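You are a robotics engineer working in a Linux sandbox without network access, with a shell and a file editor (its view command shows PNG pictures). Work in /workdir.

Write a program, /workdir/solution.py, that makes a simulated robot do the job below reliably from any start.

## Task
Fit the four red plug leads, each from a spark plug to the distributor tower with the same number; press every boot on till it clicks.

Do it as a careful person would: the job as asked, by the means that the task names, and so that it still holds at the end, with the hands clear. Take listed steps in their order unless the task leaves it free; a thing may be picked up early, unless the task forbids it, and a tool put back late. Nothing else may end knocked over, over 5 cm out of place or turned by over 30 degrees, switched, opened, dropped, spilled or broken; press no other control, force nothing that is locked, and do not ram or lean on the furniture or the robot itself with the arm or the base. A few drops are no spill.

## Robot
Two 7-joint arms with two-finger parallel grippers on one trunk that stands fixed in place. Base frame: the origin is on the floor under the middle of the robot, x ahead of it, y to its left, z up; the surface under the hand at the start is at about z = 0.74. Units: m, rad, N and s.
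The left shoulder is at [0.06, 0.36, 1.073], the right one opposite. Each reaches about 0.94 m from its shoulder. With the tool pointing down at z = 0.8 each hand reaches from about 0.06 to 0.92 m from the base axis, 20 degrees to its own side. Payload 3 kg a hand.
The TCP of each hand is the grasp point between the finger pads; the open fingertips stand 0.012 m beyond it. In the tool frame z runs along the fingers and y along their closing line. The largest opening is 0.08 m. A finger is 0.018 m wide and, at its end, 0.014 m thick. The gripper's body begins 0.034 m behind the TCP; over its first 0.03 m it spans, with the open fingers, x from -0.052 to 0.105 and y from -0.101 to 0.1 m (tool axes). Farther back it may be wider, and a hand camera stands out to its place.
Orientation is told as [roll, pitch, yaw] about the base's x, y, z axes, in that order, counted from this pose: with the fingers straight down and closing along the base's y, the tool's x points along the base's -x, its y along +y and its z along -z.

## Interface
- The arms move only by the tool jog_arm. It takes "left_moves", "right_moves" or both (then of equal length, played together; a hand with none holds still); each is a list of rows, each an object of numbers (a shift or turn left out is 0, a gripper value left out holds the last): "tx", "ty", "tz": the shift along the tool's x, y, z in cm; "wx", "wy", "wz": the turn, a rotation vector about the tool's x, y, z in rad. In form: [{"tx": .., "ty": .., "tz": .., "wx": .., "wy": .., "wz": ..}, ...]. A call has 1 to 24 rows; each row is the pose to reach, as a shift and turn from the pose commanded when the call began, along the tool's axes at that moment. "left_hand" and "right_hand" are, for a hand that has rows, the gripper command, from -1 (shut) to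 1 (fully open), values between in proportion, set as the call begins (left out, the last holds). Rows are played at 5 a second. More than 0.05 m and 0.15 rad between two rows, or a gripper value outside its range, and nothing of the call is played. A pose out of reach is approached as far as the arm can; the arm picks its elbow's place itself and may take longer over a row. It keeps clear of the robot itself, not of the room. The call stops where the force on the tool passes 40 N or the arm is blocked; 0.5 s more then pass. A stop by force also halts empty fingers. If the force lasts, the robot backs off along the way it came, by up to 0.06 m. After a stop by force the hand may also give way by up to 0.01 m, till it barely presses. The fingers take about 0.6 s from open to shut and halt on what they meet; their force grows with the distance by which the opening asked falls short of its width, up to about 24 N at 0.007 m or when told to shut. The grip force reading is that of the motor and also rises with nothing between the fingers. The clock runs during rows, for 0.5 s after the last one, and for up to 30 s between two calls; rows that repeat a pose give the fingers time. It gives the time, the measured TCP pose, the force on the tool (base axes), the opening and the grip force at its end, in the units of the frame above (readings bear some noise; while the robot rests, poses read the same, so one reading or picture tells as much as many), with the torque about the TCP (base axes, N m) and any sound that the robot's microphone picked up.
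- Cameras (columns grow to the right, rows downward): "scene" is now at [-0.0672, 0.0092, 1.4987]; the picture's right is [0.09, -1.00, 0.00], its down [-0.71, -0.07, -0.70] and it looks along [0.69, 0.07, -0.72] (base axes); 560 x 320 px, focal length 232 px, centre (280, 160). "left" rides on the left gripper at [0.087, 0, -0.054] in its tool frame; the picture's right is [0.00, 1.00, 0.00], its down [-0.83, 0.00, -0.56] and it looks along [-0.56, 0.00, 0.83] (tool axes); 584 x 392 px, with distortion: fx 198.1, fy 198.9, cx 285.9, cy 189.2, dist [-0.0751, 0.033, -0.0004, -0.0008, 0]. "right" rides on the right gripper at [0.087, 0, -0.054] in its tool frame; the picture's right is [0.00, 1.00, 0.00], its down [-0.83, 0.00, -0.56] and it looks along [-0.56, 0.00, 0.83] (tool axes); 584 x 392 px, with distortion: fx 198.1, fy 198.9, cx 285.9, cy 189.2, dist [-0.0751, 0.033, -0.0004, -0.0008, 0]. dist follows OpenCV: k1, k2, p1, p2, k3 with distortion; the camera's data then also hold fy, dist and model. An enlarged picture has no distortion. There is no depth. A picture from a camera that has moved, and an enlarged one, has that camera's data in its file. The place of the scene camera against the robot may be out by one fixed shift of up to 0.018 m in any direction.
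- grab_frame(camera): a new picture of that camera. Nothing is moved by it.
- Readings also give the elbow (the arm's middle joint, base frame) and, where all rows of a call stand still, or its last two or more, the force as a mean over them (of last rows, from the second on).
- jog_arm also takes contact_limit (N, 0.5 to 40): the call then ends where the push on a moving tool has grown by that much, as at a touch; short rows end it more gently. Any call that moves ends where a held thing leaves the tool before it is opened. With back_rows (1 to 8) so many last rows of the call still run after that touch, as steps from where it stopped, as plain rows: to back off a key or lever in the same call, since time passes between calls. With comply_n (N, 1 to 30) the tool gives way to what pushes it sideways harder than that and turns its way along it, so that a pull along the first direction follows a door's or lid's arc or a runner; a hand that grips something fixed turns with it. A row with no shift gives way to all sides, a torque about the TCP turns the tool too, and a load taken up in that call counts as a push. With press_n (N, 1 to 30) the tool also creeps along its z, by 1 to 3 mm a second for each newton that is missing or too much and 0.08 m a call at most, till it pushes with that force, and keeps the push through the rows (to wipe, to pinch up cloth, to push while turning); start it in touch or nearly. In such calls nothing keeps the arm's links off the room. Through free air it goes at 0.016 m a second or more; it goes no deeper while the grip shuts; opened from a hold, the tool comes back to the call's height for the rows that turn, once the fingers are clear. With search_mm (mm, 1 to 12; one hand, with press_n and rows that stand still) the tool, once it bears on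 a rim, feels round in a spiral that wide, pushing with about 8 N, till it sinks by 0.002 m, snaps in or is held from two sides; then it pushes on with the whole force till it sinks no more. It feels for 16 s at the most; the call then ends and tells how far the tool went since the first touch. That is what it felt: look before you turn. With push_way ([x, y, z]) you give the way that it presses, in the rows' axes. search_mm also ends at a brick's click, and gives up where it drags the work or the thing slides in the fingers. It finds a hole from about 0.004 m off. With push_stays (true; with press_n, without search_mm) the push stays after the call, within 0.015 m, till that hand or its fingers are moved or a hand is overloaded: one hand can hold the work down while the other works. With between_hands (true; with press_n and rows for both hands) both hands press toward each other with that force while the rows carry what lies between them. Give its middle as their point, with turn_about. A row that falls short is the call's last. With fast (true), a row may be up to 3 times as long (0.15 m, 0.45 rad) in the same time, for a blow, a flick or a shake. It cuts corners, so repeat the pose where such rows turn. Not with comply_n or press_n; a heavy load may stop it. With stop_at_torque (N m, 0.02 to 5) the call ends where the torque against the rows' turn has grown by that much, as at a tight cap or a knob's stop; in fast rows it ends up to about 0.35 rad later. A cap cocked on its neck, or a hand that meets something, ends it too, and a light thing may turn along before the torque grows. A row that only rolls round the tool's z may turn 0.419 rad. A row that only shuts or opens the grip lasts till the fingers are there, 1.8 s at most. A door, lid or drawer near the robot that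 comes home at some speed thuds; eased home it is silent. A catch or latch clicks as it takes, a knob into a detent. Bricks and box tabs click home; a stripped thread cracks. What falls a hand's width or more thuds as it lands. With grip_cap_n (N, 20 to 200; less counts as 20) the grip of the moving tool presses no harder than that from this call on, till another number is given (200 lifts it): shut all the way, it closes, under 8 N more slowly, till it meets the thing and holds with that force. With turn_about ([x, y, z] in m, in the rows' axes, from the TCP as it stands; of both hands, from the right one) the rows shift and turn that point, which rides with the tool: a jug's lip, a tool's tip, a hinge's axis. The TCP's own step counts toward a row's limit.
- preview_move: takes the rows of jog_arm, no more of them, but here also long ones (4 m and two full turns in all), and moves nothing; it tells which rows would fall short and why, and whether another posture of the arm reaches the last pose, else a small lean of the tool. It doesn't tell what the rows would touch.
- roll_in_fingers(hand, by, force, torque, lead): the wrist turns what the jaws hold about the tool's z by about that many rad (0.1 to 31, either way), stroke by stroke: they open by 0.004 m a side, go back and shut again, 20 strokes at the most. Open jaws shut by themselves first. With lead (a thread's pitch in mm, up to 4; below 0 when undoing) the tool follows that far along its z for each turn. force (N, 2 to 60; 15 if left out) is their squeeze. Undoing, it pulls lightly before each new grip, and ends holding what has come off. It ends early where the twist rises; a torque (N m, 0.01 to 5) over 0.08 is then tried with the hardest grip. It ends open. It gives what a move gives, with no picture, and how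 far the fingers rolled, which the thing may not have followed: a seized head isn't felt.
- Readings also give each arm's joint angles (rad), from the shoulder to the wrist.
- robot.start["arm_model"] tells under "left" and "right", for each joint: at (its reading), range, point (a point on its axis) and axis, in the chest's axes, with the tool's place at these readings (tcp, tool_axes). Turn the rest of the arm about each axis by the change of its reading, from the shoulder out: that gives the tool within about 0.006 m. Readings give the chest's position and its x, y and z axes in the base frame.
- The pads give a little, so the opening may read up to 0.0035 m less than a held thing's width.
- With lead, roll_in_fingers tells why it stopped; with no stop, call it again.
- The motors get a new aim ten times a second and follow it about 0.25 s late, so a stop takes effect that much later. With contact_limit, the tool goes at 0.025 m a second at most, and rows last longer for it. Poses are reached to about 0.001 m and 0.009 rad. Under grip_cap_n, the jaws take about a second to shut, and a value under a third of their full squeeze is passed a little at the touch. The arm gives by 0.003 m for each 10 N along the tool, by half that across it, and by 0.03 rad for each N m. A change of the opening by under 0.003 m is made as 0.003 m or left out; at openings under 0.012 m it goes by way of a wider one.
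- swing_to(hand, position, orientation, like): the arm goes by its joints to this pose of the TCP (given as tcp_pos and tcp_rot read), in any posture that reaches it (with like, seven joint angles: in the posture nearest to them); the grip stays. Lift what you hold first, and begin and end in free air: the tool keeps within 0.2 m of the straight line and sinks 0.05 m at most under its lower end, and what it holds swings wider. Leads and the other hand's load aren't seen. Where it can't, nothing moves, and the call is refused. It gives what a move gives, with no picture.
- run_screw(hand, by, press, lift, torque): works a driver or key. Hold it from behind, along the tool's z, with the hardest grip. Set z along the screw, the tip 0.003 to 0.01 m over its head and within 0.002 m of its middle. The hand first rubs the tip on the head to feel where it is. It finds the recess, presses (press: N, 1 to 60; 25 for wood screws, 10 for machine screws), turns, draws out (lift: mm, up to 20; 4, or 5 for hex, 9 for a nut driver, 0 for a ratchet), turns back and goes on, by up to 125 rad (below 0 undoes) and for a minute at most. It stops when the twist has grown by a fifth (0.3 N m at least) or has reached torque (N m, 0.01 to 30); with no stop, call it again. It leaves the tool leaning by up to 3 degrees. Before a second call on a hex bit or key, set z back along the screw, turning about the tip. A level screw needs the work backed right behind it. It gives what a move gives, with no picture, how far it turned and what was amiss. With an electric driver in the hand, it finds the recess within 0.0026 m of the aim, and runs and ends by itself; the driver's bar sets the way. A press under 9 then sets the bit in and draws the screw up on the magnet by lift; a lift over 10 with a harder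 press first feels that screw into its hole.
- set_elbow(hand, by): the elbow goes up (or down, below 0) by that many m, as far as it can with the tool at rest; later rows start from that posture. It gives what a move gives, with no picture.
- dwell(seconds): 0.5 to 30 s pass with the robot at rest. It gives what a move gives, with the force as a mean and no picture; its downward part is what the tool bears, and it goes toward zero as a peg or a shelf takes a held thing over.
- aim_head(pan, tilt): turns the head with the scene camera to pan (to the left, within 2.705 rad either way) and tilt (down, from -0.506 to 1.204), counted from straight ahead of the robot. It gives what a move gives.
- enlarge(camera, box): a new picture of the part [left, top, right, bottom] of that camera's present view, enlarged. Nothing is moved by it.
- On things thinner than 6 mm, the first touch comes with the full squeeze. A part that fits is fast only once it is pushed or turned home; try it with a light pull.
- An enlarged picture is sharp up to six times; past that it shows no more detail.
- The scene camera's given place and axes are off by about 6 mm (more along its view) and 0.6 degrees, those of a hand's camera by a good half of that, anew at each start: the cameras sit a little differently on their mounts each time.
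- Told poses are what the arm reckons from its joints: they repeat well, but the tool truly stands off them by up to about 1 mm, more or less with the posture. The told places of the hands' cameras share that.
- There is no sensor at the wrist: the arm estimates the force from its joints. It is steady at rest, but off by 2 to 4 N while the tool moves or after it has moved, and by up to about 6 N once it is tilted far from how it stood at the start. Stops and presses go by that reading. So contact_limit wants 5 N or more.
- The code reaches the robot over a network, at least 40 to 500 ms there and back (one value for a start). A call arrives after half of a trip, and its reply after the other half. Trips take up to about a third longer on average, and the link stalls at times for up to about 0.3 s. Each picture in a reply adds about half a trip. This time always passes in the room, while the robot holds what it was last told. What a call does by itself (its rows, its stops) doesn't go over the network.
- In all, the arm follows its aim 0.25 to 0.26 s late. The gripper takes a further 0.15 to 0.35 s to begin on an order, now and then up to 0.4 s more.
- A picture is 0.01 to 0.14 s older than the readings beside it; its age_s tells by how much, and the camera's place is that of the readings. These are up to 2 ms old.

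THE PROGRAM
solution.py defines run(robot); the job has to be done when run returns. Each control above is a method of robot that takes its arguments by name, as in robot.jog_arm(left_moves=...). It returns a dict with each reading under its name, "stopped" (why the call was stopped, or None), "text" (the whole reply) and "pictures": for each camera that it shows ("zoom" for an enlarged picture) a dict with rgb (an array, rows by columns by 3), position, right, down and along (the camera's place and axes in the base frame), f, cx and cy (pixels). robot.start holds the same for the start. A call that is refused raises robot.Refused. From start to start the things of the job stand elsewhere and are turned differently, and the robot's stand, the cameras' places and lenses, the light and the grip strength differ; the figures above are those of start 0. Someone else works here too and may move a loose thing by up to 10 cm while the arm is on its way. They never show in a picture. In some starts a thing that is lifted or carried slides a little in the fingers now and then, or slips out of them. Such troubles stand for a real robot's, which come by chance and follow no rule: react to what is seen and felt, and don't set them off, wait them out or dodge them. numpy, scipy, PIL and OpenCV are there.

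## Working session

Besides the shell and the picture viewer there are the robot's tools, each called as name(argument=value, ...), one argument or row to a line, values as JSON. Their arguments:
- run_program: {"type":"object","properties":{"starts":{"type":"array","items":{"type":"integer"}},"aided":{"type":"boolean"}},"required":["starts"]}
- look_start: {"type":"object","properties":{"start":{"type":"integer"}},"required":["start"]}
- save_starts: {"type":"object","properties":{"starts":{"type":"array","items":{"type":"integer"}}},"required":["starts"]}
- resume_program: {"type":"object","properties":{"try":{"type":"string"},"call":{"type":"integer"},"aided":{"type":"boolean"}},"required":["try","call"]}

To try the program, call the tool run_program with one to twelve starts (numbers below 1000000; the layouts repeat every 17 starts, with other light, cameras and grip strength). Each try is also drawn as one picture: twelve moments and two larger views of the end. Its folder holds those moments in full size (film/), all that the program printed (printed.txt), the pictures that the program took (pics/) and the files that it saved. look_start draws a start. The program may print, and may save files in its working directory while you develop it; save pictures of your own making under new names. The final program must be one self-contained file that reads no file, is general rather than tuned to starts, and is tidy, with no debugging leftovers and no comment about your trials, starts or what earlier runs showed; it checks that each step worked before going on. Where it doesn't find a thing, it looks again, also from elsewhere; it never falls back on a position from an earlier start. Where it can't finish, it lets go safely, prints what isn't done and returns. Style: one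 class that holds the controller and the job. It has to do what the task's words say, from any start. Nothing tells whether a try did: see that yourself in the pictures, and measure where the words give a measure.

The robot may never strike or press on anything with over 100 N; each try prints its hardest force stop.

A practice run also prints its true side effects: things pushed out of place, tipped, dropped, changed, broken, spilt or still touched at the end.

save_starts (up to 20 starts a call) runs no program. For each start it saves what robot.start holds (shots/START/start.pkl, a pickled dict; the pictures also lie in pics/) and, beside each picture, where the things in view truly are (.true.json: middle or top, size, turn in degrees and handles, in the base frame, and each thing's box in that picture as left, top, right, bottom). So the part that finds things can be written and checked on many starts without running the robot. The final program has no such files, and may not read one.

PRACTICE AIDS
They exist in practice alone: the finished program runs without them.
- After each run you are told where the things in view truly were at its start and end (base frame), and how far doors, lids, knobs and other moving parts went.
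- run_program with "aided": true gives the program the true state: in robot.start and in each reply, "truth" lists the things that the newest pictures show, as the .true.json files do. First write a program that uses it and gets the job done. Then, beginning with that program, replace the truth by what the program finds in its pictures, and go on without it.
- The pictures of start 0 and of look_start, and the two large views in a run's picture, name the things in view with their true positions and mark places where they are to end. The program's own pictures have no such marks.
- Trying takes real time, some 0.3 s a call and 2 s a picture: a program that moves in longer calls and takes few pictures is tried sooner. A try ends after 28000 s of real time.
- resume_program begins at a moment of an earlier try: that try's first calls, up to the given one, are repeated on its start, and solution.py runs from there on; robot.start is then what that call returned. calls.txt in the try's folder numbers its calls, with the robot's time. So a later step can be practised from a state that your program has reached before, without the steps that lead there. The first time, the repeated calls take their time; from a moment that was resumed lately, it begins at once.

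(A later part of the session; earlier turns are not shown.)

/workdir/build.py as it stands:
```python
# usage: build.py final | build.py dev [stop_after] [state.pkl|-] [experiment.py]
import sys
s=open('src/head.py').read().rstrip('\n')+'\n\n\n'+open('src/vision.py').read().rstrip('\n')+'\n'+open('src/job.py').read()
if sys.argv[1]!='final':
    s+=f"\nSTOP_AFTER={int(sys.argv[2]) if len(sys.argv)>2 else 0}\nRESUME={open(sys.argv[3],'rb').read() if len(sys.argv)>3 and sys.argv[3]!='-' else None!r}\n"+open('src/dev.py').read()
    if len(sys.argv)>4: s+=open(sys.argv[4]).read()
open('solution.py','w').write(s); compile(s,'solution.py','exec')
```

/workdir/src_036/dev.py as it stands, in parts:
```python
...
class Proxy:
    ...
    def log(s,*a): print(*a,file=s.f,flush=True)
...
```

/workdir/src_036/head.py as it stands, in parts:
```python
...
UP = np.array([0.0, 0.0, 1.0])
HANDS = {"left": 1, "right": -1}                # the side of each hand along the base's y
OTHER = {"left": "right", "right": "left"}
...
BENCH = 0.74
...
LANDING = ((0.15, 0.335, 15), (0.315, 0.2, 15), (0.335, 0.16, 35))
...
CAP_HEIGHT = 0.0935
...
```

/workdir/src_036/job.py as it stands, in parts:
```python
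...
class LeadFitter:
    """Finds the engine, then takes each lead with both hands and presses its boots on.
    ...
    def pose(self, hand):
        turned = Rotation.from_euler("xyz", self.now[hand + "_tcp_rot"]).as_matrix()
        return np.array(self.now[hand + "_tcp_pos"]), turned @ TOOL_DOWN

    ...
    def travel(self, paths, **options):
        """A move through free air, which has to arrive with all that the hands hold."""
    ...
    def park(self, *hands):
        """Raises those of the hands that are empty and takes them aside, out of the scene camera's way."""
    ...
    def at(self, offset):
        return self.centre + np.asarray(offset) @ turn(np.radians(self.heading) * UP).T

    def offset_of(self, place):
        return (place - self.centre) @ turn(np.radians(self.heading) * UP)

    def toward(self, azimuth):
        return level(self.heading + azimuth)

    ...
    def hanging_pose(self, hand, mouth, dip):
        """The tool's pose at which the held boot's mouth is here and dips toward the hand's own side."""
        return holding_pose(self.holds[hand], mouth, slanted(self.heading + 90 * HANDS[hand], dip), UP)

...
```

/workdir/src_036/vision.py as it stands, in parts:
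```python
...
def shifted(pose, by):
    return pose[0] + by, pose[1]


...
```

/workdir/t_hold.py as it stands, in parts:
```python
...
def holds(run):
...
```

```bash
cd /workdir && ls -la exp; for f in exp/*.py; do echo "=== $f"; cat $f; done | tail -230
```

```text
total 68
drwxr-xr-x  2 agent agent 4096 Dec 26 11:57 .
drwxr-xr-x 13 agent agent 4096 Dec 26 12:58 ..
-rw-r--r--  1 agent agent 1166 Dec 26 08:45 hang.py
-rw-r--r--  1 agent agent  587 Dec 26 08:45 hang_an.py
-rw-r--r--  1 agent agent  905 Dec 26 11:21 inject.py
-rw-r--r--  1 agent agent 1560 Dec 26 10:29 land.py
-rw-r--r--  1 agent agent 1644 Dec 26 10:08 land2.py
-rw-r--r--  1 agent agent 1692 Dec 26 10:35 land3.py
-rw-r--r--  1 agent agent 1346 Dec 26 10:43 land4.py
-rw-r--r--  1 agent agent 1319 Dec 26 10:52 land5.py
-rw-r--r--  1 agent agent 1483 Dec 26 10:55 land6.py
-rw-r--r--  1 agent agent 1641 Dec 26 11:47 land7.py
-rw-r--r--  1 agent agent 1628 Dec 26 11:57 land8.py
-rw-r--r--  1 agent agent  731 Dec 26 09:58 peek.py
-rw-r--r--  1 agent agent 1438 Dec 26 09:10 reach.py
-rw-r--r--  1 agent agent 1350 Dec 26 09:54 swing.py
-rw-r--r--  1 agent agent 1457 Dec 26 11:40 swing2.py
        B=[A@(np.array(t['centre'])-spot) for t in T if t['name']=='lead boot' and abs(t['centre'][2]-0.7495)>0.003 and np.linalg.norm(np.array(t['centre'])-p)>0.05 and self.offset_of(np.array(t['centre']))[0]<-0.03]
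        return np.round(B[0],3) if B else np.zeros(3)*np.nan
    def go(b,a,dip,pace=0.015):
        self.travel({holder: [self.hanging_pose(holder, spot + b * outward + a * UP,dip)]}, pace=pace)
    for dip,(b0,a0) in ((35,(0.179,0.266)),(45,(0.185,0.247)))*2:
      for mode in ('watch','steps','plain'):
        start=self.pose(holder)
        stops = [max(self.offset_of(start[0])[0], -0.15), 0.32 * side, 0.26], [-0.16, 0.25 * side, 0.245]
        self.travel({holder: [shifted(start, 0.05 * UP)] + [self.hanging_pose(holder, self.at(stop),dip) for stop in stops]}, pace=0.03)
        self.robot.log('  @@',dip,mode,'lifted',see())
        go(b0-0.054,a0+0.036,dip,0.025)
        if mode=='watch':
            self.robot.log('  @@    hang',np.array([see() for k in range(8)]).T[:2].tolist())
        if mode=='steps':
            for d in (-0.015,0,0.015,0.03,0.06):
                go(b0+1.5*d,a0-d,dip,0.013); self.robot.log('  @@    step',d,see())
        go(b0+0.15,a0-0.1,dip,0.013)
        self.robot.log('  @@    end',see())
    raise KeyboardInterrupt
LeadFitter.work=work
=== exp/land4.py

def work(self):
    holder,=self.holds
    hand, side = OTHER[holder], HANDS[holder]
    self.park(hand)
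    outward = self.toward(100 * side); A=np.array([outward,self.toward(10*side),UP])
    spot=self.at([-0.18,-0.16*side,-CAP_HEIGHT])
    def see():
        T=self.robot.r.grab_frame(camera='scene')['truth']; T=T['things'] if isinstance(T,dict) else T
        p=self.pose(holder)[0]
        B=[A@(np.array(t['centre'])-spot) for t in T if t['name']=='lead boot' and abs(t['centre'][2]-0.7495)>0.003 and np.linalg.norm(np.array(t['centre'])-p)>0.05 and self.offset_of(np.array(t['centre']))[0]<-0.03]
        return np.round(B[0],3) if B else np.zeros(3)*np.nan
    def go(b,a,dip,pace=0.015):
        self.travel({holder: [self.hanging_pose(holder, spot + b * outward + a * UP,dip)]}, pace=pace)
    for dip,(b0,a0) in ((35,(0.179,0.266)),(45,(0.185,0.247)),(20,(0.174,0.296)))*4:
      for pace,(ob,oa),(eb,ea) in ((0.048,(0,0.025),(0.15,-0.1)),(0.03,(-0.03,0.03),(0.16,-0.1))):
        start=self.pose(holder)
        self.travel({holder: [shifted(start, 0.05 * UP),self.hanging_pose(holder, spot+0.33*outward+(a0+0.08)*UP,dip)]}, pace=0.03)
        go(b0+ob,a0+oa,dip,0.02); self.robot.dwell(seconds=1)
        go(b0+eb,a0+ea,dip,pace)
        self.robot.log('  @@',dip,pace,'end',see())
    raise KeyboardInterrupt
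LeadFitter.work=work
=== exp/land5.py

def work(self):
    holder,=self.holds
    hand, side = OTHER[holder], HANDS[holder]
    self.park(hand)
    outward = self.toward(100 * side); A=np.array([outward,self.toward(10*side),UP])
    spot=self.at([-0.18,-0.22*side,-CAP_HEIGHT])
    def see():
        T=self.robot.r.grab_frame(camera='scene')['truth']; T=T['things'] if isinstance(T,dict) else T
        p=self.pose(holder)[0]
        B=[A@(np.array(t['centre'])-spot) for t in T if t['name']=='lead boot' and abs(t['centre'][2]-0.7495)>0.003 and np.linalg.norm(np.array(t['centre'])-p)>0.05 and self.offset_of(np.array(t['centre']))[0]<-0.03]
        return np.round(B[0],3) if B else np.zeros(3)*np.nan
    def go(b,a,dip,pace=0.015):
        self.travel({holder: [self.hanging_pose(holder, spot + b * outward + a * UP,dip)]}, pace=pace)
    for dip,(b0,a0) in ((20,(0.174,0.296)),(10,(0.168,0.312)),(0,(0.16,0.327)))*4:
      for pace,(ob,oa),(eb,ea) in ((0.04,(-0.01,0.03),(0.16,-0.11)),(0.02,(-0.03,0.03),(0.16,-0.11))):
        start=self.pose(holder)
        self.travel({holder: [shifted(start, 0.05 * UP),self.hanging_pose(holder, spot+0.33*outward+(a0+0.08)*UP,dip)]}, pace=0.03)
        go(b0+ob,a0+oa,dip,0.02)
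        go(b0+eb,a0+ea,dip,pace)
        self.robot.log('  @@',dip,pace,'end',see())
    raise KeyboardInterrupt
LeadFitter.work=work
=== exp/land6.py

def work(self):
    holder,=self.holds
    hand, side = OTHER[holder], HANDS[holder]
    self.park(hand)
    outward = self.toward(100 * side); A=np.array([outward,self.toward(10*side),UP])
    spot=self.at([-0.18,-0.2*side,-CAP_HEIGHT])
    def see():
        T=self.robot.r.grab_frame(camera='scene')['truth']; T=T['things'] if isinstance(T,dict) else T
        p=self.pose(holder)[0]
        B=[A@(np.array(t['centre'])-spot) for t in T if t['name']=='lead boot' and abs(t['centre'][2]-0.7495)>0.003 and np.linalg.norm(np.array(t['centre'])-p)>0.05 and self.offset_of(np.array(t['centre']))[0]<-0.03]
        return np.round(B[0],3) if B else np.zeros(3)*np.nan
    def go(b,a,dip,pace=0.015):
        self.travel({holder: [self.hanging_pose(holder, spot + b * outward + a * UP,dip)]}, pace=pace)
    P={'A':(0.03,[(0.15,0.335,15),(0.31,0.205,15),(0.33,0.15,45)]),
       'B':(0.02,[(0.14,0.335,15),(0.31,0.205,15),(0.335,0.15,40)]),
       'C':(0.04,[(0.16,0.335,15),(0.32,0.2,15),(0.335,0.16,35)])}
    for rep in range(6):
      for name,(pace,way) in P.items():
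        start=self.pose(holder)
        self.travel({holder: [shifted(start, 0.05 * UP),self.hanging_pose(holder, self.at([-0.16,0.25*side,0.28]),15)]}, pace=0.03)
        go(*way[0],0.025)
        self.travel({holder: [self.hanging_pose(holder, spot + b * outward + a * UP,dip) for b,a,dip in way[1:]]}, pace=pace)
        self.robot.log('  @@',name,'end',see())
    raise KeyboardInterrupt
LeadFitter.work=work
=== exp/land7.py

def work(self):
    holder,=self.holds
    hand, side = OTHER[holder], HANDS[holder]
    self.park(hand)
    outward = self.toward(90 * side); A=np.array([outward,self.toward(0),UP])
    spot=self.at([-0.17,-0.08*side,-CAP_HEIGHT])
    def see():
        T=self.robot.r.grab_frame(camera='scene')['truth']; T=T['things'] if isinstance(T,dict) else T
        p=self.pose(holder)[0]
        B=[A@(np.array(t['centre'])-spot) for t in T if t['name']=='lead boot' and abs(t['centre'][2]-0.7495)>0.002 and np.linalg.norm(np.array(t['centre'])-p)>0.05 and self.offset_of(np.array(t['centre']))[0]<-0.0 and t['centre'][2]<0.83]
        return np.round(B[0],3) if B else np.zeros(3)*np.nan
    P={'A':(0.03,[(0.15,0.335,15),(0.315,0.2,15),(0.335,0.16,35)]),
       'B':(0.03,[(0.11,0.335,15),(0.315,0.2,15),(0.335,0.16,35)]),
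       'C':(0.03,[(0.11,0.335,15),(0.235,0.275,15),(0.315,0.2,15),(0.335,0.16,35)])}
    rng=np.random.default_rng(1)
    for rep in range(9):
      for name,(pace,way) in P.items():
        start=self.pose(holder)
        stops = [max(self.offset_of(start[0])[0], -0.14), 0.32 * side, 0.27], [-0.14, 0.26 * side, 0.28]
        self.travel({holder: [shifted(start, 0.05 * UP)] + [self.hanging_pose(holder, self.at(stop), 15) for stop in stops]}, pace=0.03)
        poses=[self.hanging_pose(holder, spot + b * outward + a * UP,dip) for b,a,dip in way]
        self.travel({holder: poses[:1]}, pace=0.025)
        self.now=self.robot.dwell(seconds=float(rng.uniform(1,2.2)))
        self.travel({holder: poses[1:]}, pace=pace)
        self.robot.log('  @@',name,'end',see())
    raise KeyboardInterrupt
LeadFitter.work=work
=== exp/land8.py

def work(self):
    holder,=self.holds
    hand, side = OTHER[holder], HANDS[holder]
    self.park(hand)
    outward = self.toward(90 * side); A=np.array([outward,self.toward(0),UP])
    spot=self.at([-0.16,-0.1*side,-CAP_HEIGHT])
    def see():
        T=self.robot.r.grab_frame(camera='scene')['truth']; T=T['things'] if isinstance(T,dict) else T
        p=self.pose(holder)[0]
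        B=[A@(np.array(t['centre'])-spot) for t in T if t['name']=='lead boot' and abs(t['centre'][2]-0.7495)>0.002 and np.linalg.norm(np.array(t['centre'])-p)>0.05 and self.offset_of(np.array(t['centre']))[0]<-0.0 and t['centre'][2]<0.83]
        return np.round(B[0],3) if B else np.zeros(3)*np.nan
    P={'A':(0.03,[(0.15,0.335,15),(0.315,0.2,15),(0.335,0.16,35)]),
       'B':(0.03,[(0.11,0.335,15),(0.315,0.2,15),(0.335,0.16,35)]),
       'D':(0.048,[(0.13,0.335,15),(0.315,0.2,15),(0.335,0.16,35)]),
       'E':(0.015,[(0.11,0.335,15),(0.315,0.2,15),(0.335,0.16,35)])}
    rng=np.random.default_rng(2)
    self.travel({holder: [shifted(self.pose(holder), 0.05 * UP),self.hanging_pose(holder, self.at([-0.14, 0.32 * side, 0.27]), 15)]}, pace=0.03)
    for rep in range(12):
      for name,(pace,way) in P.items():
        poses=[self.hanging_pose(holder, spot + b * outward + a * UP,dip) for b,a,dip in way]
        self.travel({holder: [shifted(poses[0],0.07*outward+0.02*UP+rng.uniform(-0.02,0.02)*A[1]),poses[0]]}, pace=0.04)
        self.now=self.robot.dwell(seconds=float(0.5+rep*0.095))
        self.travel({holder: poses[1:]}, pace=pace)
        self.robot.log('  @@',name,'end',see())
    raise KeyboardInterrupt
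LeadFitter.work=work
=== exp/peek.py

def far(self,holder,tag):
    L=self.robot.r.grab_frame(camera='scene'); T=L['truth']; T=T['things'] if isinstance(T,dict) else T
    p=self.pose(holder)[0]; o=self.toward(100*HANDS[holder]); A=np.array([o,self.toward(100*HANDS[holder]-90*HANDS[holder]),UP])
    B=[np.r_[(A@(np.array(t['centre'])-p))[:2],t['centre'][2]-BENCH] for t in T if t['name']=='lead boot' and t['centre'][2]>0.7535 and np.linalg.norm(np.array(t['centre'])-p)>0.05 and self.on_bench(np.array([t['centre']]))[0]]
    self.robot.log('  @@',tag,L.get('clock'),'tcp',np.round(self.offset_of(p),3),[np.round(b,3) for b in B])
def work(self):
    holder,=self.holds
    for k in range(8): far(self,holder,'now')
    raise KeyboardInterrupt
LeadFitter.work=work
=== exp/reach.py

def preview(self,hand,poses):
    start,axes=self.pose(hand)
    rows=[dict(zip(("tx","ty","tz","wx","wy","wz"),np.r_[100*(p-start)@axes,Rotation.from_matrix(axes.T@g).as_rotvec()].tolist())) for p,g in poses]
    r=self.robot.r.preview_move(**{hand+'_moves':rows}); self.robot.log('preview',{k:v for k,v in r.items() if k!='pictures'})
def work(self):
    def ready(hand,az=100): 
        side=HANDS[hand]; return holding_pose(self.holds[hand], self.at([-0.15, 0.11 * side, 0.09]), -UP, self.toward(az * side))
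    self.travel({h:[shifted(self.pose(h),0.04*UP),ready(h)] for h in HANDS},pace=0.03)
    self.travel({'left':[self.waiting_pose('left',0,100)]},pace=0.03)
    for az in (-205,-185):
        preview(self,'right',[self.waiting_pose('right',6,az),self.seat_pose(self.holds['right'],6,az)])
    for by,az in ((-0.1,-185),(-0.2,-185),(-0.2,-200),(0,-185),(0,-185)):
        if by: self.now=self.robot.set_elbow(hand='right',by=by); self.robot.log(self.now['right_elbow'])
        preview(self,'right',[self.waiting_pose('right',6,az),self.seat_pose(self.holds['right'],6,az)])
        self.move({'right':[self.waiting_pose('right',6,az)]},pace=0.03); self.robot.log(self.now['right_elbow'])
        self.move({'right':[self.seat_pose(self.holds['right'],6,az,0.01)]},pace=0.02)
        self.move({'right':[self.waiting_pose('right',6,az),ready('right')]},pace=0.03); self.robot.log(self.now['right_elbow'])
LeadFitter.work=work
=== exp/swing.py

def far(self,holder,tag):
    L=self.robot.r.grab_frame(camera='scene'); T=L['truth']; T=T['things'] if isinstance(T,dict) else T
    p=self.pose(holder)[0]; o=self.toward(100*HANDS[holder]); A=np.array([o,self.toward(100*HANDS[holder]-90*HANDS[holder]),UP])
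    B=[np.r_[(A@(np.array(t['centre'])-p))[:2],t['centre'][2]-BENCH] for t in T if t['name']=='lead boot' and t['centre'][2]>0.7535 and np.linalg.norm(np.array(t['centre'])-p)>0.05 and self.on_bench(np.array([t['centre']]))[0]]
    self.robot.log('  @@',tag,L.get('clock'),'tcp',np.round(self.offset_of(p),3),[np.round(b,3) for b in B])
def work(self):
    holder,=self.holds
    hand, side, start = OTHER[holder], HANDS[holder], self.pose(holder)
    self.park(hand)
    stops = [max(self.offset_of(start[0])[0], -0.15), 0.32 * side, 0.22], [-0.16, 0.25 * side, 0.2]
    self.travel({holder: [shifted(start, 0.05 * UP)] + [self.hanging_pose(holder, self.at(stop)) for stop in stops]}, pace=0.03)
    for k in range(24): far(self,holder,'hang')
    outward = self.toward(100 * side)
    spot=self.at([-0.14,-0.18*side,-CAP_HEIGHT])
    for beside, above, pace in LANDING:
        self.travel({holder: [self.hanging_pose(holder, spot + beside * outward + above * UP)]}, pace=pace)
        for k in range(3): far(self,holder,f'land {beside}')
    raise KeyboardInterrupt
LeadFitter.work=work
=== exp/swing2.py

_dwell_seen=[]
def far(self,holder,tag):
    L=self.robot.r.dwell(seconds=0.5) if False else self.robot.r.grab_frame(camera='scene'); T=L['truth']; T=T['things'] if isinstance(T,dict) else T
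    p=self.pose(holder)[0]; o=self.toward(90*HANDS[holder]); A=np.array([o,self.toward(0),UP])
    B=[np.r_[(A@(np.array(t['centre'])-p))[:2],t['centre'][2]-BENCH] for t in T if t['name']=='lead boot' and abs(t['centre'][2]-0.7495)>0.003 and np.linalg.norm(np.array(t['centre'])-p)>0.05 and self.offset_of(np.array(t['centre']))[0]<-0.045]
    self.robot.log('  @@',tag,L.get('clock'),[np.round(b,3) for b in B])
def work(self):
    holder,=self.holds
    hand, side, start = OTHER[holder], HANDS[holder], self.pose(holder)
    self.park(hand)
    stops = [max(self.offset_of(start[0])[0], -0.14), 0.32 * side, 0.27], [-0.14, 0.26 * side, 0.28]
    way = [self.hanging_pose(holder, self.at(stop), LANDING[0][2]) for stop in stops]
    self.travel({holder: [shifted(start, 0.05 * UP)] + way}, pace=0.03)
    outward = self.toward(90 * side)
    lying, cords = self.survey_bench()
    spot = self.choose_landing(side, lying, cords)
    way = [self.hanging_pose(holder, spot + beside * outward + above * UP, dip) for beside, above, dip in LANDING]
    self.travel({holder: way[:1]}, pace=0.025)
    for k in range(45): far(self,holder,'hang')
    self.travel({holder: way[1:]}, pace=0.03)
    far(self,holder,'landed')
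    raise KeyboardInterrupt
LeadFitter.work=work
```

```bash
cd /workdir && grep -n -E '== advance|!! find_sl' runs/037_start152/log.txt | cut -c1-120; ls runs/037_start152/*.pkl; cat > exp/land9.py <<'EOF'

def work(self):
    holder,=self.holds
    hand, side = OTHER[holder], HANDS[holder]
    self.park(hand)
    outward = self.toward(90 * side); A=np.array([outward,self.toward(0),UP])
    def see():
        T=self.robot.r.grab_frame(camera='scene')['truth']; T=T['things'] if isinstance(T,dict) else T
        p=self.pose(holder)[0]
        B=[A@(np.array(t['centre'])-spot) for t in T if t['name']=='lead boot' and np.linalg.norm(np.array(t['centre'])-p)>0.05 and self.offset_of(np.array(t['centre']))[0]<-0.0 and t['centre'][2]<0.83]
        return np.round(B[0],3) if B else np.zeros(3)*np.nan
    P={'A':(4,[(0.025,[(0.15,0.335,15)]),(0.03,[(0.315,0.2,15),(0.335,0.16,35)])]),
       'F':(0.5,[(0.025,[(0.15,0.335,15)]),(0.0015,[(0.18,0.305,15)]),(0.03,[(0.315,0.2,15),(0.335,0.16,35)])]),
       'G':(14,[(0.025,[(0.15,0.335,15)]),(0.03,[(0.315,0.2,15),(0.335,0.16,35)])])}
    rng=np.random.default_rng(3)
    for rep in range(12):
      spot=self.at([rng.uniform(-0.16,-0.13),-rng.uniform(0.06,0.18)*side,-CAP_HEIGHT]); extra=rng.uniform(0,1)
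      for name,(wait,legs) in P.items():
        start=self.pose(holder)
        stops = [max(self.offset_of(start[0])[0], -0.14), 0.32 * side, 0.27], [-0.14, 0.26 * side, 0.28]
        self.travel({holder: [shifted(start, 0.05 * UP)] + [self.hanging_pose(holder, self.at(stop), 15) for stop in stops]}, pace=0.03)
        self.now=self.robot.dwell(seconds=float(0.8+extra))
        for k,(pace,way) in enumerate(legs):
            self.travel({holder: [self.hanging_pose(holder, spot + b * outward + a * UP,dip) for b,a,dip in way]}, pace=pace)
            if k==0: self.now=self.robot.dwell(seconds=wait)
        self.robot.log('  @@',name,'end',see())
    raise KeyboardInterrupt
LeadFitter.work=work
EOF
```

```text
22:== advance [] [] at call 14
33:== advance [] ['left'] at call 21
49:== advance [] ['left', 'right'] at call 32
90:== advance [2, 4] [] at call 59
100:== advance [2, 4] ['right'] at call 65
108:  !! find_slanted RuntimeError('the free boot of the lead does not stand as it should')
110:== advance [2, 4] ['right'] at call 71
126:== advance [2, 4] ['right', 'left'] at call 82
168:== advance [2, 4, 3, 5] [] at call 110
178:== advance [2, 4, 3, 5] ['left'] at call 116
189:  !! find_slanted RuntimeError('the free boot of the lead does not stand as it should')
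191:== advance [2, 4, 3, 5] ['left'] at call 124
208:== advance [2, 4, 3, 5] ['left', 'right'] at call 136
248:== advance [2, 4, 3, 5, 1, 7] [] at call 162
258:== advance [2, 4, 3, 5, 1, 7] ['left'] at call 168
266:  !! find_slanted RuntimeError('the free boot of the lead does not stand as it should')
268:== advance [2, 4, 3, 5, 1, 7] ['left'] at call 174
276:  !! find_slanted RuntimeError('the free boot of the lead does not stand as it should')
278:== advance [2, 4, 3, 5, 1, 7] ['left'] at call 180
294:== advance [2, 4, 3, 5, 1, 7] ['left', 'right'] at call 191
runs/037_start152/state014.pkl
runs/037_start152/state021.pkl
runs/037_start152/state032.pkl
runs/037_start152/state059.pkl
runs/037_start152/state065.pkl
runs/037_start152/state071.pkl
runs/037_start152/state082.pkl
runs/037_start152/state110.pkl
runs/037_start152/state116.pkl
runs/037_start152/state124.pkl
runs/037_start152/state136.pkl
runs/037_start152/state162.pkl
runs/037_start152/state168.pkl
runs/037_start152/state174.pkl
runs/037_start152/state180.pkl
runs/037_start152/state191.pkl
```

```bash
cd /workdir && python3 build.py dev 0 runs/037_start152/state168.pkl exp/land9.py
```

```text
(no output)
```

resume_program(
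  try="037_start152",
  call=168,
  aided=true,
)

```text
start 152: the program ran to its end; ended at 1104 s after 240 calls; force stops 0; side effects: ht3 a is still touched; picture: runs/038_start152/film.png
truly, at the start (base frame, m): plug lead middle [0.491, -0.034, 0.745]; lead boot middle [0.495, 0.153, 0.749], turned -1.0 degrees; lead boot middle [0.486, -0.221, 0.749], turned 178.0 degrees; plug lead middle [0.544, -0.059, 0.745]; lead boot middle [0.559, 0.127, 0.749], turned -4.0 degrees; lead boot middle [0.529, -0.246, 0.749], turned 175.0 degrees; plug lead middle [0.59, 0.007, 0.745]; lead boot middle [0.573, 0.194, 0.749], turned 6.0 degrees; lead boot middle [0.606, -0.179, 0.749], turned -176.0 degrees; plug lead middle [0.641, -0.025, 0.745]; lead boot middle [0.633, 0.162, 0.749], turned 3.0 degrees; lead boot middle [0.649, -0.212, 0.749], turned -178.0 degrees; sold label middle [0.858, 0.31, 0.815], turned -90.0 degrees; red tape gun middle [0.652, 0.374, 0.769], turned 10.0 degrees; label feeder middle [0.884, 0.31, 0.777], turned -90.0 degrees
truly, at the end (base frame, m): plug lead middle [0.774, -0.03, 0.959]; lead boot middle [0.734, 0.004, 0.864], turned -73.0 degrees; lead boot middle [0.813, -0.058, 0.856], turned -112.0 degrees; plug lead middle [0.776, -0.084, 0.957]; lead boot middle [0.734, -0.043, 0.863], turned 21.0 degrees; lead boot middle [0.813, -0.134, 0.856], turned -109.0 degrees; plug lead middle [0.751, -0.011, 0.957]; lead boot middle [0.813, 0.018, 0.857], turned -95.0 degrees; lead boot middle [0.688, -0.043, 0.863], turned -87.0 degrees; plug lead middle [0.582, 0.041, 0.883]; lead boot middle [0.58, 0.215, 0.906], turned -4.0 degrees; lead boot middle [0.576, -0.043, 0.766], turned -105.0 degrees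; red tape gun middle [0.652, 0.374, 0.769], turned 10.0 degrees; caliper pad middle [0.665, -0.545, 0.78], turned -90.0 degrees; caliper pad middle [0.617, -0.545, 0.78], turned -90.0 degrees; pad shim middle [0.715, -0.545, 0.786], turned -90.0 degrees
truly, parts that move: shipping carton right wall turns from 90 (shut) to 0 (open) degrees: 2 at the start, 2 to 2 on the way, 2 at the end; shipping carton right bottom flap turns from 90 (shut) to 0 (open) degrees: -0 at the start, -0 to -0 on the way, -0 at the end
```

```bash
cd /workdir && ls runs | tail -2; grep '@@' runs/038*/log.txt | sort -s -k2,2
```

```text
037_start161
038_start152
  @@ A end [ 0.012 -0.016  0.023]
  @@ A end [0.007 0.018 0.023]
  @@ A end [ 0.014 -0.008  0.024]
  @@ A end [ 0.011 -0.002  0.024]
  @@ A end [-0.004 -0.001  0.023]
  @@ A end [-0.005 -0.002  0.024]
  @@ A end [-0.002 -0.001  0.025]
  @@ A end [-0.004  0.009  0.025]
  @@ A end [-0.001 -0.002  0.025]
  @@ A end [0.046 0.014 0.025]
  @@ A end [0.049 0.01  0.025]
  @@ A end [ 0.068 -0.004  0.025]
  @@ F end [0.008 0.01  0.023]
  @@ F end [ 0.008 -0.008  0.023]
  @@ F end [0.023 0.001 0.026]
  @@ F end [-0.001  0.014  0.022]
  @@ F end [-0.004  0.023  0.022]
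  @@ F end [ 0.001 -0.002  0.025]
  @@ F end [ 0.002 -0.001  0.025]
  @@ F end [ 0.065 -0.004  0.026]
  @@ F end [-0.002  0.     0.025]
  @@ F end [0.006 0.007 0.026]
  @@ F end [0.065 0.009 0.026]
  @@ F end [ 0.07  -0.003  0.025]
  @@ G end [ 0.011 -0.02   0.023]
  @@ G end [ 0.014 -0.036  0.024]
  @@ G end [ 0.012 -0.003  0.024]
  @@ G end [ 0.004 -0.001  0.024]
  @@ G end [-0.007 -0.003  0.021]
  @@ G end [-0.003 -0.001  0.024]
  @@ G end [-0.005 -0.003  0.025]
  @@ G end [0.    0.008 0.025]
  @@ G end [ 0.002 -0.004  0.026]
  @@ G end [0.054 0.008 0.025]
  @@ G end [0.061 0.011 0.026]
  @@ G end [ 0.061 -0.003  0.026]
```

```bash
cd /workdir && sed -n 258,278p runs/037_start152/log.txt | cut -c1-170; sed -n 165,182p runs/037_start152/calls.txt | cut -c1-120; cat > exp/watch.py <<'EOF'

def work(self):
    holder,=self.holds
    side=HANDS[holder]
    outward = self.toward(90 * side); A=np.array([outward,self.toward(0),UP])
    for k in range(30):
        L=self.robot.r.grab_frame(camera='scene'); T=L['truth']; T=T['things'] if isinstance(T,dict) else T
        p=self.pose(holder)[0]
        B=[np.round(A@(np.array(t['centre'])-p),3) for t in T if t['name']=='lead boot' and self.offset_of(np.array(t['centre']))[0]<-0.04]
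        self.robot.log('  @@',L.get('clock'),B)
    raise KeyboardInterrupt
LeadFitter.work=work
EOF
python3 build.py dev 0 runs/037_start152/state168.pkl exp/watch.py
```

```text
== advance [2, 4, 3, 5, 1, 7] ['left'] at call 168
169 L 335.9 17 [0.5711, 0.2199, 1.1262] [0.002, 0.524, -1.569] F [-2.3, -0.5, -0.2] w 0.018 q [-0.7, 0.1, 1.1, 1.9, -0.5, 1.5, -1.0]  
170 enlarge {'camera': 'scene', 'box': [211, 135, 349, 213]}
  ## survey [] -> [[{mouth=[0.6272 0.0762 0.7495] out=[-0.9881 -0.1535  0.    ] floor=0.7400 share=0.7172}] <33>]  cpu 0.2
  ## choose_landing [1] -> [ 0.5712 -0.1996  0.74  ]  cpu 0.2
171 L 340.3 12 [0.5705, -0.0726, 1.0903] [0.002, 0.524, -1.569] F [-2.6, 1.1, -0.7] w 0.018 q [0.4, 0.9, 0.9, 0.9, -0.9, 2.0, -0.6]  
173 L 348.4 11 [0.5709, 0.118, 0.9192] [0.002, 0.174, -1.573] F [-1.3, -1.2, 1.1] w 0.018 q [-0.6, 0.6, 1.1, 2.0, -0.8, 1.1, -0.6]  
174 enlarge {'camera': 'scene', 'box': [269, 149, 362, 203]}
  !! find_slanted RuntimeError('the free boot of the lead does not stand as it should')
  !! take_far_boot RuntimeError('the free boot of the lead does not stand as it should')
== advance [2, 4, 3, 5, 1, 7] ['left'] at call 174
175 L 352.6 13 [0.5712, 0.22, 1.127] [-0.003, 0.523, -1.571] F [-2.0, -0.5, -0.7] w 0.018 q [-0.9, 0.2, 1.4, 1.9, -0.6, 1.6, -0.9]  
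176 enlarge {'camera': 'scene', 'box': [211, 135, 349, 213]}
  ## survey [] -> [[{mouth=[0.5775 0.0768 0.7495] out=[-0.9954 -0.0957  0.    ] floor=0.7400 share=0.7273}] <45>]  cpu 0.1
  ## choose_landing [1] -> [ 0.5712 -0.1596  0.74  ]  cpu 0.1
177 L 356.6 11 [0.5723, -0.0324, 1.0888] [-0.002, 0.523, -1.571] F [-2.0, 0.1, -0.8] w 0.018 q [0.2, 0.8, 1.0, 1.2, -0.9, 2.0, -0.5]  
179 L 364.7 11 [0.5695, 0.1584, 0.9202] [0.002, 0.178, -1.569] F [-0.9, -0.7, 0.7] w 0.018 q [-0.7, 0.6, 1.2, 2.1, -0.9, 1.1, -0.6]  
180 enlarge {'camera': 'scene', 'box': [261, 149, 354, 203]}
  !! find_slanted RuntimeError('the free boot of the lead does not stand as it should')
  !! take_far_boot RuntimeError('the free boot of the lead does not stand as it should')
== advance [2, 4, 3, 5, 1, 7] ['left'] at call 180
165 325.0 s enlarge
166 327.1 s jog_arm
167 329.4 s jog_arm
168 331.6 s jog_arm
169 335.9 s jog_arm
170 336.4 s enlarge
171 340.3 s jog_arm
172 345.2 s dwell
173 348.4 s jog_arm
174 348.8 s enlarge
175 352.6 s jog_arm
176 353.0 s enlarge
177 356.6 s jog_arm
178 361.5 s dwell
179 364.7 s jog_arm
180 365.1 s enlarge
181 368.7 s jog_arm
182 369.1 s enlarge
```

resume_program(
  try="037_start152",
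  call=172,
  aided=true,
)

```text
start 152: the program ran to its end; ended at 365 s after 30 calls; force stops 0; side effects: ht3 a is still touched; picture: runs/039_start152/film.png
truly, at the start (base frame, m): plug lead middle [0.491, -0.034, 0.745]; lead boot middle [0.495, 0.153, 0.749], turned -1.0 degrees; lead boot middle [0.486, -0.221, 0.749], turned 178.0 degrees; plug lead middle [0.544, -0.059, 0.745]; lead boot middle [0.559, 0.127, 0.749], turned -4.0 degrees; lead boot middle [0.529, -0.246, 0.749], turned 175.0 degrees; plug lead middle [0.59, 0.007, 0.745]; lead boot middle [0.573, 0.194, 0.749], turned 6.0 degrees; lead boot middle [0.606, -0.179, 0.749], turned -176.0 degrees; plug lead middle [0.641, -0.025, 0.745]; lead boot middle [0.633, 0.162, 0.749], turned 3.0 degrees; lead boot middle [0.649, -0.212, 0.749], turned -178.0 degrees; sold label middle [0.858, 0.31, 0.815], turned -90.0 degrees; red tape gun middle [0.652, 0.374, 0.769], turned 10.0 degrees; label feeder middle [0.884, 0.31, 0.777], turned -90.0 degrees
truly, at the end (base frame, m): plug lead middle [0.774, -0.03, 0.959]; lead boot middle [0.734, 0.004, 0.864], turned -73.0 degrees; plug lead middle [0.776, -0.084, 0.957]; lead boot middle [0.734, -0.043, 0.863], turned 21.0 degrees; lead boot middle [0.813, -0.134, 0.856], turned -109.0 degrees; plug lead middle [0.751, -0.011, 0.957]; lead boot middle [0.813, 0.018, 0.857], turned -95.0 degrees; lead boot middle [0.688, -0.043, 0.863], turned -87.0 degrees; plug lead middle [0.573, -0.191, 0.976]; lead boot middle [0.57, -0.073, 1.082], turned -67.0 degrees; lead boot middle [0.574, -0.238, 0.799], turned -94.0 degrees; caliper pad middle [0.665, -0.545, 0.78], turned -90.0 degrees; caliper pad middle [0.617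, -0.545, 0.78], turned -90.0 degrees; pad shim middle [0.715, -0.545, 0.786], turned -90.0 degrees; pad shim middle [0.757, -0.545, 0.786], turned -90.0 degrees
```

```bash
cd /workdir && ls runs | tail -1; grep '@@' runs/039*/log.txt
```

```text
039_start152
  @@ None [array([-0.   , -0.   , -0.008]), array([-0.165,  0.003, -0.291])]
  @@ None [array([-0.   , -0.   , -0.008]), array([-0.165,  0.003, -0.291])]
  @@ None [array([-0.   , -0.   , -0.008]), array([-0.165,  0.003, -0.291])]
  @@ None [array([-0.   , -0.   , -0.008]), array([-0.165,  0.003, -0.291])]
  @@ None [array([-0.   , -0.   , -0.008]), array([-0.165,  0.003, -0.291])]
  @@ None [array([-0.   , -0.   , -0.008]), array([-0.165,  0.003, -0.291])]
  @@ None [array([-0.   , -0.   , -0.008]), array([-0.165,  0.003, -0.291])]
  @@ None [array([-0.   , -0.   , -0.008]), array([-0.165,  0.003, -0.291])]
  @@ None [array([-0.   , -0.   , -0.008]), array([-0.165,  0.003, -0.291])]
  @@ None [array([-0.   , -0.   , -0.008]), array([-0.165,  0.003, -0.291])]
  @@ None [array([-0.   , -0.   , -0.008]), array([-0.165,  0.003, -0.291])]
  @@ None [array([-0.   , -0.   , -0.008]), array([-0.165,  0.003, -0.291])]
  @@ None [array([-0.   , -0.   , -0.008]), array([-0.165,  0.003, -0.291])]
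  @@ None [array([-0.   , -0.   , -0.008]), array([-0.165,  0.003, -0.291])]
  @@ None [array([-0.   , -0.   , -0.008]), array([-0.165,  0.003, -0.291])]
  @@ None [array([-0.   , -0.   , -0.008]), array([-0.165,  0.003, -0.291])]
  @@ None [array([-0.   , -0.   , -0.008]), array([-0.165,  0.003, -0.291])]
  @@ None [array([-0.   , -0.   , -0.008]), array([-0.165,  0.003, -0.291])]
  @@ None [array([-0.   , -0.   , -0.008]), array([-0.165,  0.003, -0.291])]
  @@ None [array([-0.   , -0.   , -0.008]), array([-0.165,  0.003, -0.291])]
  @@ None [array([-0.   , -0.   , -0.008]), array([-0.165,  0.003, -0.291])]
  @@ None [array([-0.   , -0.   , -0.008]), array([-0.165,  0.003, -0.291])]
  @@ None [array([-0.   , -0.   , -0.008]), array([-0.165,  0.003, -0.291])]
  @@ None [array([-0.   , -0.   , -0.008]), array([-0.165,  0.003, -0.291])]
  @@ None [array([-0.   , -0.   , -0.008]), array([-0.165,  0.003, -0.291])]
  @@ None [array([-0.   , -0.   , -0.008]), array([-0.165,  0.003, -0.291])]
  @@ None [array([-0.   , -0.   , -0.008]), array([-0.165,  0.003, -0.291])]
  @@ None [array([-0.   , -0.   , -0.008]), array([-0.165,  0.003, -0.291])]
  @@ None [array([-0.   , -0.   , -0.008]), array([-0.165,  0.003, -0.291])]
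  @@ None [array([-0.   , -0.   , -0.008]), array([-0.165,  0.003, -0.291])]
```

```bash
cd /workdir && cat > exp/land10.py <<'EOF'

def work(self):
    holder,=self.holds
    side=HANDS[holder]
    outward = self.toward(90 * side); A=np.array([outward,self.toward(0),UP])
    p,a=self.pose(holder); spot=p+a@self.holds[holder].mouth-0.15*outward; spot[2]=BENCH
    def see(tag):
        L=self.robot.r.grab_frame(camera='scene'); T=L['truth']; T=T['things'] if isinstance(T,dict) else T
        B=[np.round(A@(np.array(t['centre'])-spot),3) for t in T if t['name'] in('lead boot','plug lead') and self.offset_of(np.array(t['centre']))[0]<-0.04]
        self.robot.log('  @@',tag,B)
    def go(way,pace): self.travel({holder: [self.hanging_pose(holder, spot + b * outward + a * UP,dip) for b,a,dip in way]}, pace=pace)
    for rep in range(4):
        go(LANDING[1:],0.03); see('end'); see('end')
        go([(0.3,0.37,15),LANDING[0]],0.025); self.now=self.robot.dwell(seconds=4); see('hang')
    raise KeyboardInterrupt
LeadFitter.work=work
EOF
python3 build.py dev 0 runs/037_start152/state168.pkl exp/land10.py
```

```text
(no output)
```

resume_program(
  try="037_start152",
  call=172,
  aided=true,
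)

```text
start 152: the program ran to its end; ended at 402 s after 24 calls; force stops 0; side effects: ht3 a is still touched; picture: runs/040_start152/film.png
truly, at the start (base frame, m): plug lead middle [0.491, -0.034, 0.745]; lead boot middle [0.495, 0.153, 0.749], turned -1.0 degrees; lead boot middle [0.486, -0.221, 0.749], turned 178.0 degrees; plug lead middle [0.544, -0.059, 0.745]; lead boot middle [0.559, 0.127, 0.749], turned -4.0 degrees; lead boot middle [0.529, -0.246, 0.749], turned 175.0 degrees; plug lead middle [0.59, 0.007, 0.745]; lead boot middle [0.573, 0.194, 0.749], turned 6.0 degrees; lead boot middle [0.606, -0.179, 0.749], turned -176.0 degrees; plug lead middle [0.641, -0.025, 0.745]; lead boot middle [0.633, 0.162, 0.749], turned 3.0 degrees; lead boot middle [0.649, -0.212, 0.749], turned -178.0 degrees; sold label middle [0.858, 0.31, 0.815], turned -90.0 degrees; red tape gun middle [0.652, 0.374, 0.769], turned 10.0 degrees; label feeder middle [0.884, 0.31, 0.777], turned -90.0 degrees
truly, at the end (base frame, m): plug lead middle [0.774, -0.03, 0.959]; lead boot middle [0.734, 0.004, 0.864], turned -73.0 degrees; plug lead middle [0.776, -0.084, 0.957]; lead boot middle [0.734, -0.043, 0.863], turned 21.0 degrees; lead boot middle [0.813, -0.134, 0.856], turned -109.0 degrees; plug lead middle [0.751, -0.011, 0.957]; lead boot middle [0.813, 0.018, 0.857], turned -95.0 degrees; lead boot middle [0.688, -0.043, 0.863], turned -87.0 degrees; plug lead middle [0.58, -0.185, 0.967]; lead boot middle [0.572, -0.074, 1.08], turned -54.0 degrees; lead boot middle [0.59, -0.221, 0.788], turned -93.0 degrees; caliper pad middle [0.665, -0.545, 0.78], turned -90.0 degrees; caliper pad middle [0.617, -0.545, 0.78], turned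 -90.0 degrees; pad shim middle [0.715, -0.545, 0.786], turned -90.0 degrees; pad shim middle [0.757, -0.545, 0.786], turned -90.0 degrees
```

```bash
cd /workdir && ls runs | tail -1; cut -c1-190 runs/040*/log.txt
```

```text
040_start152
1 L 348.3 11 [0.57, 0.1176, 0.9196] [-0.004, 0.173, -1.572] F [-1.3, -0.8, 1.2] w 0.018 q [-0.6, 0.6, 1.1, 2.0, -0.8, 1.1, -0.6]  
  @@ end [array([0.155, 0.006, 0.138]), array([ 0.316, -0.   ,  0.173]), array([0.011, 0.013, 0.023])]
  @@ end [array([0.155, 0.006, 0.138]), array([ 0.316, -0.   ,  0.173]), array([0.011, 0.013, 0.023])]
2 L 353.8 16 [0.5711, -0.0715, 1.0884] [0.002, 0.522, -1.569] F [-2.5, 1.2, 0.1] w 0.018 q [0.4, 0.9, 0.9, 0.9, -0.9, 2.0, -0.6]  
  @@ hang [array([0.012, 0.003, 0.238]), array([0.128, 0.001, 0.341]), array([-0.032,  0.003,  0.061])]
4 L 362.5 11 [0.5686, 0.1176, 0.9202] [0.0, 0.177, -1.569] F [-1.1, -0.9, 0.1] w 0.018 q [-0.6, 0.7, 1.2, 2.0, -0.9, 1.1, -0.5]  
  @@ end [array([ 0.154, -0.004,  0.141]), array([ 0.316, -0.001,  0.174]), array([ 0.014, -0.021,  0.024])]
  @@ end [array([ 0.155, -0.005,  0.142]), array([ 0.316, -0.001,  0.174]), array([ 0.015, -0.016,  0.024])]
5 L 367.9 16 [0.5719, -0.072, 1.0892] [0.0, 0.522, -1.569] F [-3.5, 0.7, 1.1] w 0.018 q [0.4, 0.9, 0.9, 0.9, -1.0, 2.0, -0.6]  
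  @@ hang [array([0.009, 0.004, 0.24 ]), array([0.128, 0.001, 0.342]), array([-0.04 ,  0.004,  0.064])]
7 L 376.6 11 [0.5697, 0.1183, 0.9202] [0.004, 0.174, -1.569] F [-0.3, -0.8, 1.0] w 0.018 q [-0.6, 0.7, 1.2, 2.0, -0.9, 1.1, -0.5]  
  @@ end [array([ 0.153, -0.008,  0.14 ]), array([ 0.316, -0.   ,  0.173]), array([ 0.012, -0.01 ,  0.023])]
  @@ end [array([ 0.153, -0.008,  0.14 ]), array([ 0.316, -0.   ,  0.173]), array([ 0.012, -0.01 ,  0.023])]
8 L 382.1 16 [0.5719, -0.0723, 1.0885] [-0.002, 0.525, -1.571] F [-3.2, -0.2, -0.3] w 0.018 q [0.4, 0.9, 0.9, 0.9, -1.0, 2.0, -0.6]  
  @@ hang [array([0.003, 0.008, 0.238]), array([0.128, 0.001, 0.341]), array([-0.06 ,  0.014,  0.065])]
10 L 390.9 11 [0.5694, 0.1177, 0.9197] [0.004, 0.169, -1.569] F [-0.2, 0.3, 1.0] w 0.018 q [-0.6, 0.7, 1.2, 2.0, -0.9, 1.2, -0.5]  
  @@ end [array([ 0.151, -0.   ,  0.139]), array([ 0.315, -0.001,  0.173]), array([0.009, 0.012, 0.024])]
  @@ end [array([ 0.151, -0.   ,  0.139]), array([ 0.315, -0.001,  0.173]), array([0.009, 0.012, 0.024])]
11 L 396.4 16 [0.5706, -0.0739, 1.0878] [-0.005, 0.531, -1.574] F [-3.5, -0.3, -0.4] w 0.018 q [0.4, 0.9, 1.0, 0.9, -1.0, 2.1, -0.6]  
  @@ hang [array([ 0.001, -0.004,  0.235]), array([0.127, 0.002, 0.34 ]), array([-0.066, -0.015,  0.064])]
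```

```bash
cd /workdir && sed -i 's/range(30)/range(4)/' exp/watch.py && python3 build.py dev 0 runs/037_start152/state168.pkl exp/watch.py
```

```text
(no output)
```

resume_program(
  try="037_start152",
  call=173,
  aided=true,
)

```text
start 152: the program ran to its end; ended at 351 s after 4 calls; force stops 0; side effects: ht3 a is still touched; picture: runs/041_start152/film.png
truly, at the start (base frame, m): plug lead middle [0.491, -0.034, 0.745]; lead boot middle [0.495, 0.153, 0.749], turned -1.0 degrees; lead boot middle [0.486, -0.221, 0.749], turned 178.0 degrees; plug lead middle [0.544, -0.059, 0.745]; lead boot middle [0.559, 0.127, 0.749], turned -4.0 degrees; lead boot middle [0.529, -0.246, 0.749], turned 175.0 degrees; plug lead middle [0.59, 0.007, 0.745]; lead boot middle [0.573, 0.194, 0.749], turned 6.0 degrees; lead boot middle [0.606, -0.179, 0.749], turned -176.0 degrees; plug lead middle [0.641, -0.025, 0.745]; lead boot middle [0.633, 0.162, 0.749], turned 3.0 degrees; lead boot middle [0.649, -0.212, 0.749], turned -178.0 degrees; sold label middle [0.858, 0.31, 0.815], turned -90.0 degrees; red tape gun middle [0.652, 0.374, 0.769], turned 10.0 degrees; label feeder middle [0.884, 0.31, 0.777], turned -90.0 degrees
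truly, at the end (base frame, m): plug lead middle [0.774, -0.03, 0.959]; lead boot middle [0.734, 0.004, 0.864], turned -73.0 degrees; plug lead middle [0.776, -0.084, 0.957]; lead boot middle [0.734, -0.043, 0.863], turned 21.0 degrees; lead boot middle [0.813, -0.134, 0.856], turned -109.0 degrees; plug lead middle [0.751, -0.011, 0.957]; lead boot middle [0.813, 0.018, 0.857], turned -95.0 degrees; lead boot middle [0.688, -0.043, 0.863], turned -87.0 degrees; plug lead middle [0.554, -0.044, 0.878]; lead boot middle [0.571, 0.116, 0.912], turned -85.0 degrees; lead boot middle [0.517, -0.183, 0.763], turned -101.0 degrees; caliper pad middle [0.665, -0.545, 0.78], turned -90.0 degrees; caliper pad middle [0.617, -0.545, 0.78], turned -90.0 degrees; pad shim middle [0.715, -0.545, 0.786], turned -90.0 degrees; pad shim middle [0.757, -0.545, 0.786], turned -90.0 degrees; red tape gun middle [0.652, 0.374, 0.769], turned 10.0 degrees
```

```bash
cd /workdir && ls runs | tail -1; grep '@@' runs/041*/log.txt; ls runs/041*/pics runs/041*/film
```

```text
041_start152
  @@ None [array([-0.002, -0.   , -0.007]), array([-0.301, -0.052, -0.156])]
  @@ None [array([-0.002,  0.001, -0.007]), array([-0.301, -0.053, -0.156])]
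  @@ None [array([-0.002,  0.001, -0.007]), array([-0.301, -0.053, -0.156])]
  @@ None [array([-0.002,  0.001, -0.007]), array([-0.301, -0.053, -0.156])]
runs/041_start152/film:
00_329s.png
01_348s.png
02_348s.png
03_349s.png
04_349s.png
05_349s.png
06_349s.png
07_350s.png
08_350s.png
09_351s.png
10_351s.png
11_351s.png

runs/041_start152/pics:
213_scene.json
213_scene.png
214_scene.json
214_scene.png
215_scene.json
215_scene.png
216_scene.json
216_scene.png
```

```bash
cd /workdir && for r in 031 032 033 034; do echo == $r; grep -h '@@' runs/$r*/log.txt | grep end | sort -s -k2,2 | awk '{printf "%s ", $0; if (NR%3==0) print ""}' | sed 's/@@//g; s/end//g' | cut -c1-150 | head -20; done
```

```text
== 031
== 032
   A  [ 0.011 -0.007  0.024]    A  [0.011 0.003 0.025]    A  [-0.001  0.01   0.021] 
   A  [-0.003  0.027  0.021]    A  [-0.009  0.005  0.021]    A  [-0.002 -0.003  0.025] 
   A  [0.045 0.005 0.024]    A  [0.029 0.002 0.024]    A  [0.032 0.003 0.024] 
   B  [ 0.    -0.003  0.022]    B  [ 0.    -0.016  0.022]    B  [ 0.    -0.022  0.022] 
   B  [-0.004 -0.002  0.021]    B  [-0.011  0.014  0.02 ]    B  [-0.014 -0.007  0.02 ] 
   B  [ 0.015 -0.     0.025]    B  [0.02  0.002 0.025]    B  [0.037 0.006 0.024] 
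   C  [0.002 0.013 0.022]    C  [-0.001  0.003  0.022]    C  [0.    0.002 0.022] 
   C  [-0.002 -0.012  0.022]    C  [-0.014 -0.004  0.02 ]    C  [-0.006  0.059  0.019] 
   C  [0.017 0.001 0.025]    C  [0.024 0.004 0.024]    C  [0.063 0.027 0.026] 
== 033
   A  [ 0.011 -0.006  0.024]    A  [-0.002  0.009  0.022]    A  [-0.005  0.032  0.021] 
   A  [ 0.013 -0.003  0.025]    A  [0.065 0.013 0.026]    A  [-0.001  0.003  0.025] 
   A  [ 0.007 -0.001  0.026]    A  [ 0.089 -0.015  0.025]    A  [0.068 0.017 0.025] 
   A  [0.07  0.006 0.025]    A  [0.058 0.016 0.026]    A  [0.056 0.019 0.026] 
   B  [ 0.006 -0.049  0.022]    B  [-0.005  0.007  0.021]    B  [-0.008 -0.001  0.021] 
   B  [-0.01  -0.002  0.022]    B  [-0.015  0.003  0.019]    B  [-0.017  0.005  0.019] 
   B  [0.06  0.012 0.024]    B  [-0.002  0.005  0.021]    B  [0.062 0.018 0.026] 
   B  [0.061 0.006 0.026]    B  [0.057 0.016 0.026]    B  [0.055 0.019 0.026] 
   D  [0.    0.037 0.022]    D  [-0.004  0.033  0.021]    D  [ 0.01  -0.004  0.026] 
   D  [-0.005 -0.003  0.024]    D  [ 0.    -0.004  0.025]    D  [0.048 0.014 0.025] 
   D  [ 0.024 -0.006  0.024]    D  [ 0.07  -0.005  0.025]    D  [0.053 0.017 0.025] 
   D  [0.061 0.006 0.026]    D  [0.057 0.016 0.026]    D  [0.055 0.02  0.026] 
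   E  [0.001 0.035 0.022]    E  [0.001 0.058 0.02 ]    E  [-0.012 -0.001  0.02 ] 
   E  [-0.014  0.002  0.019]    E  [-0.012  0.008  0.019]    E  [-0.017 -0.005  0.019] 
   E  [0.018 0.019 0.025]    E  [ 0.045 -0.     0.025]    E  [0.051 0.014 0.025] 
   E  [0.059 0.006 0.026]    E  [0.056 0.017 0.026]    E  [0.054 0.02  0.026] 
== 034
```

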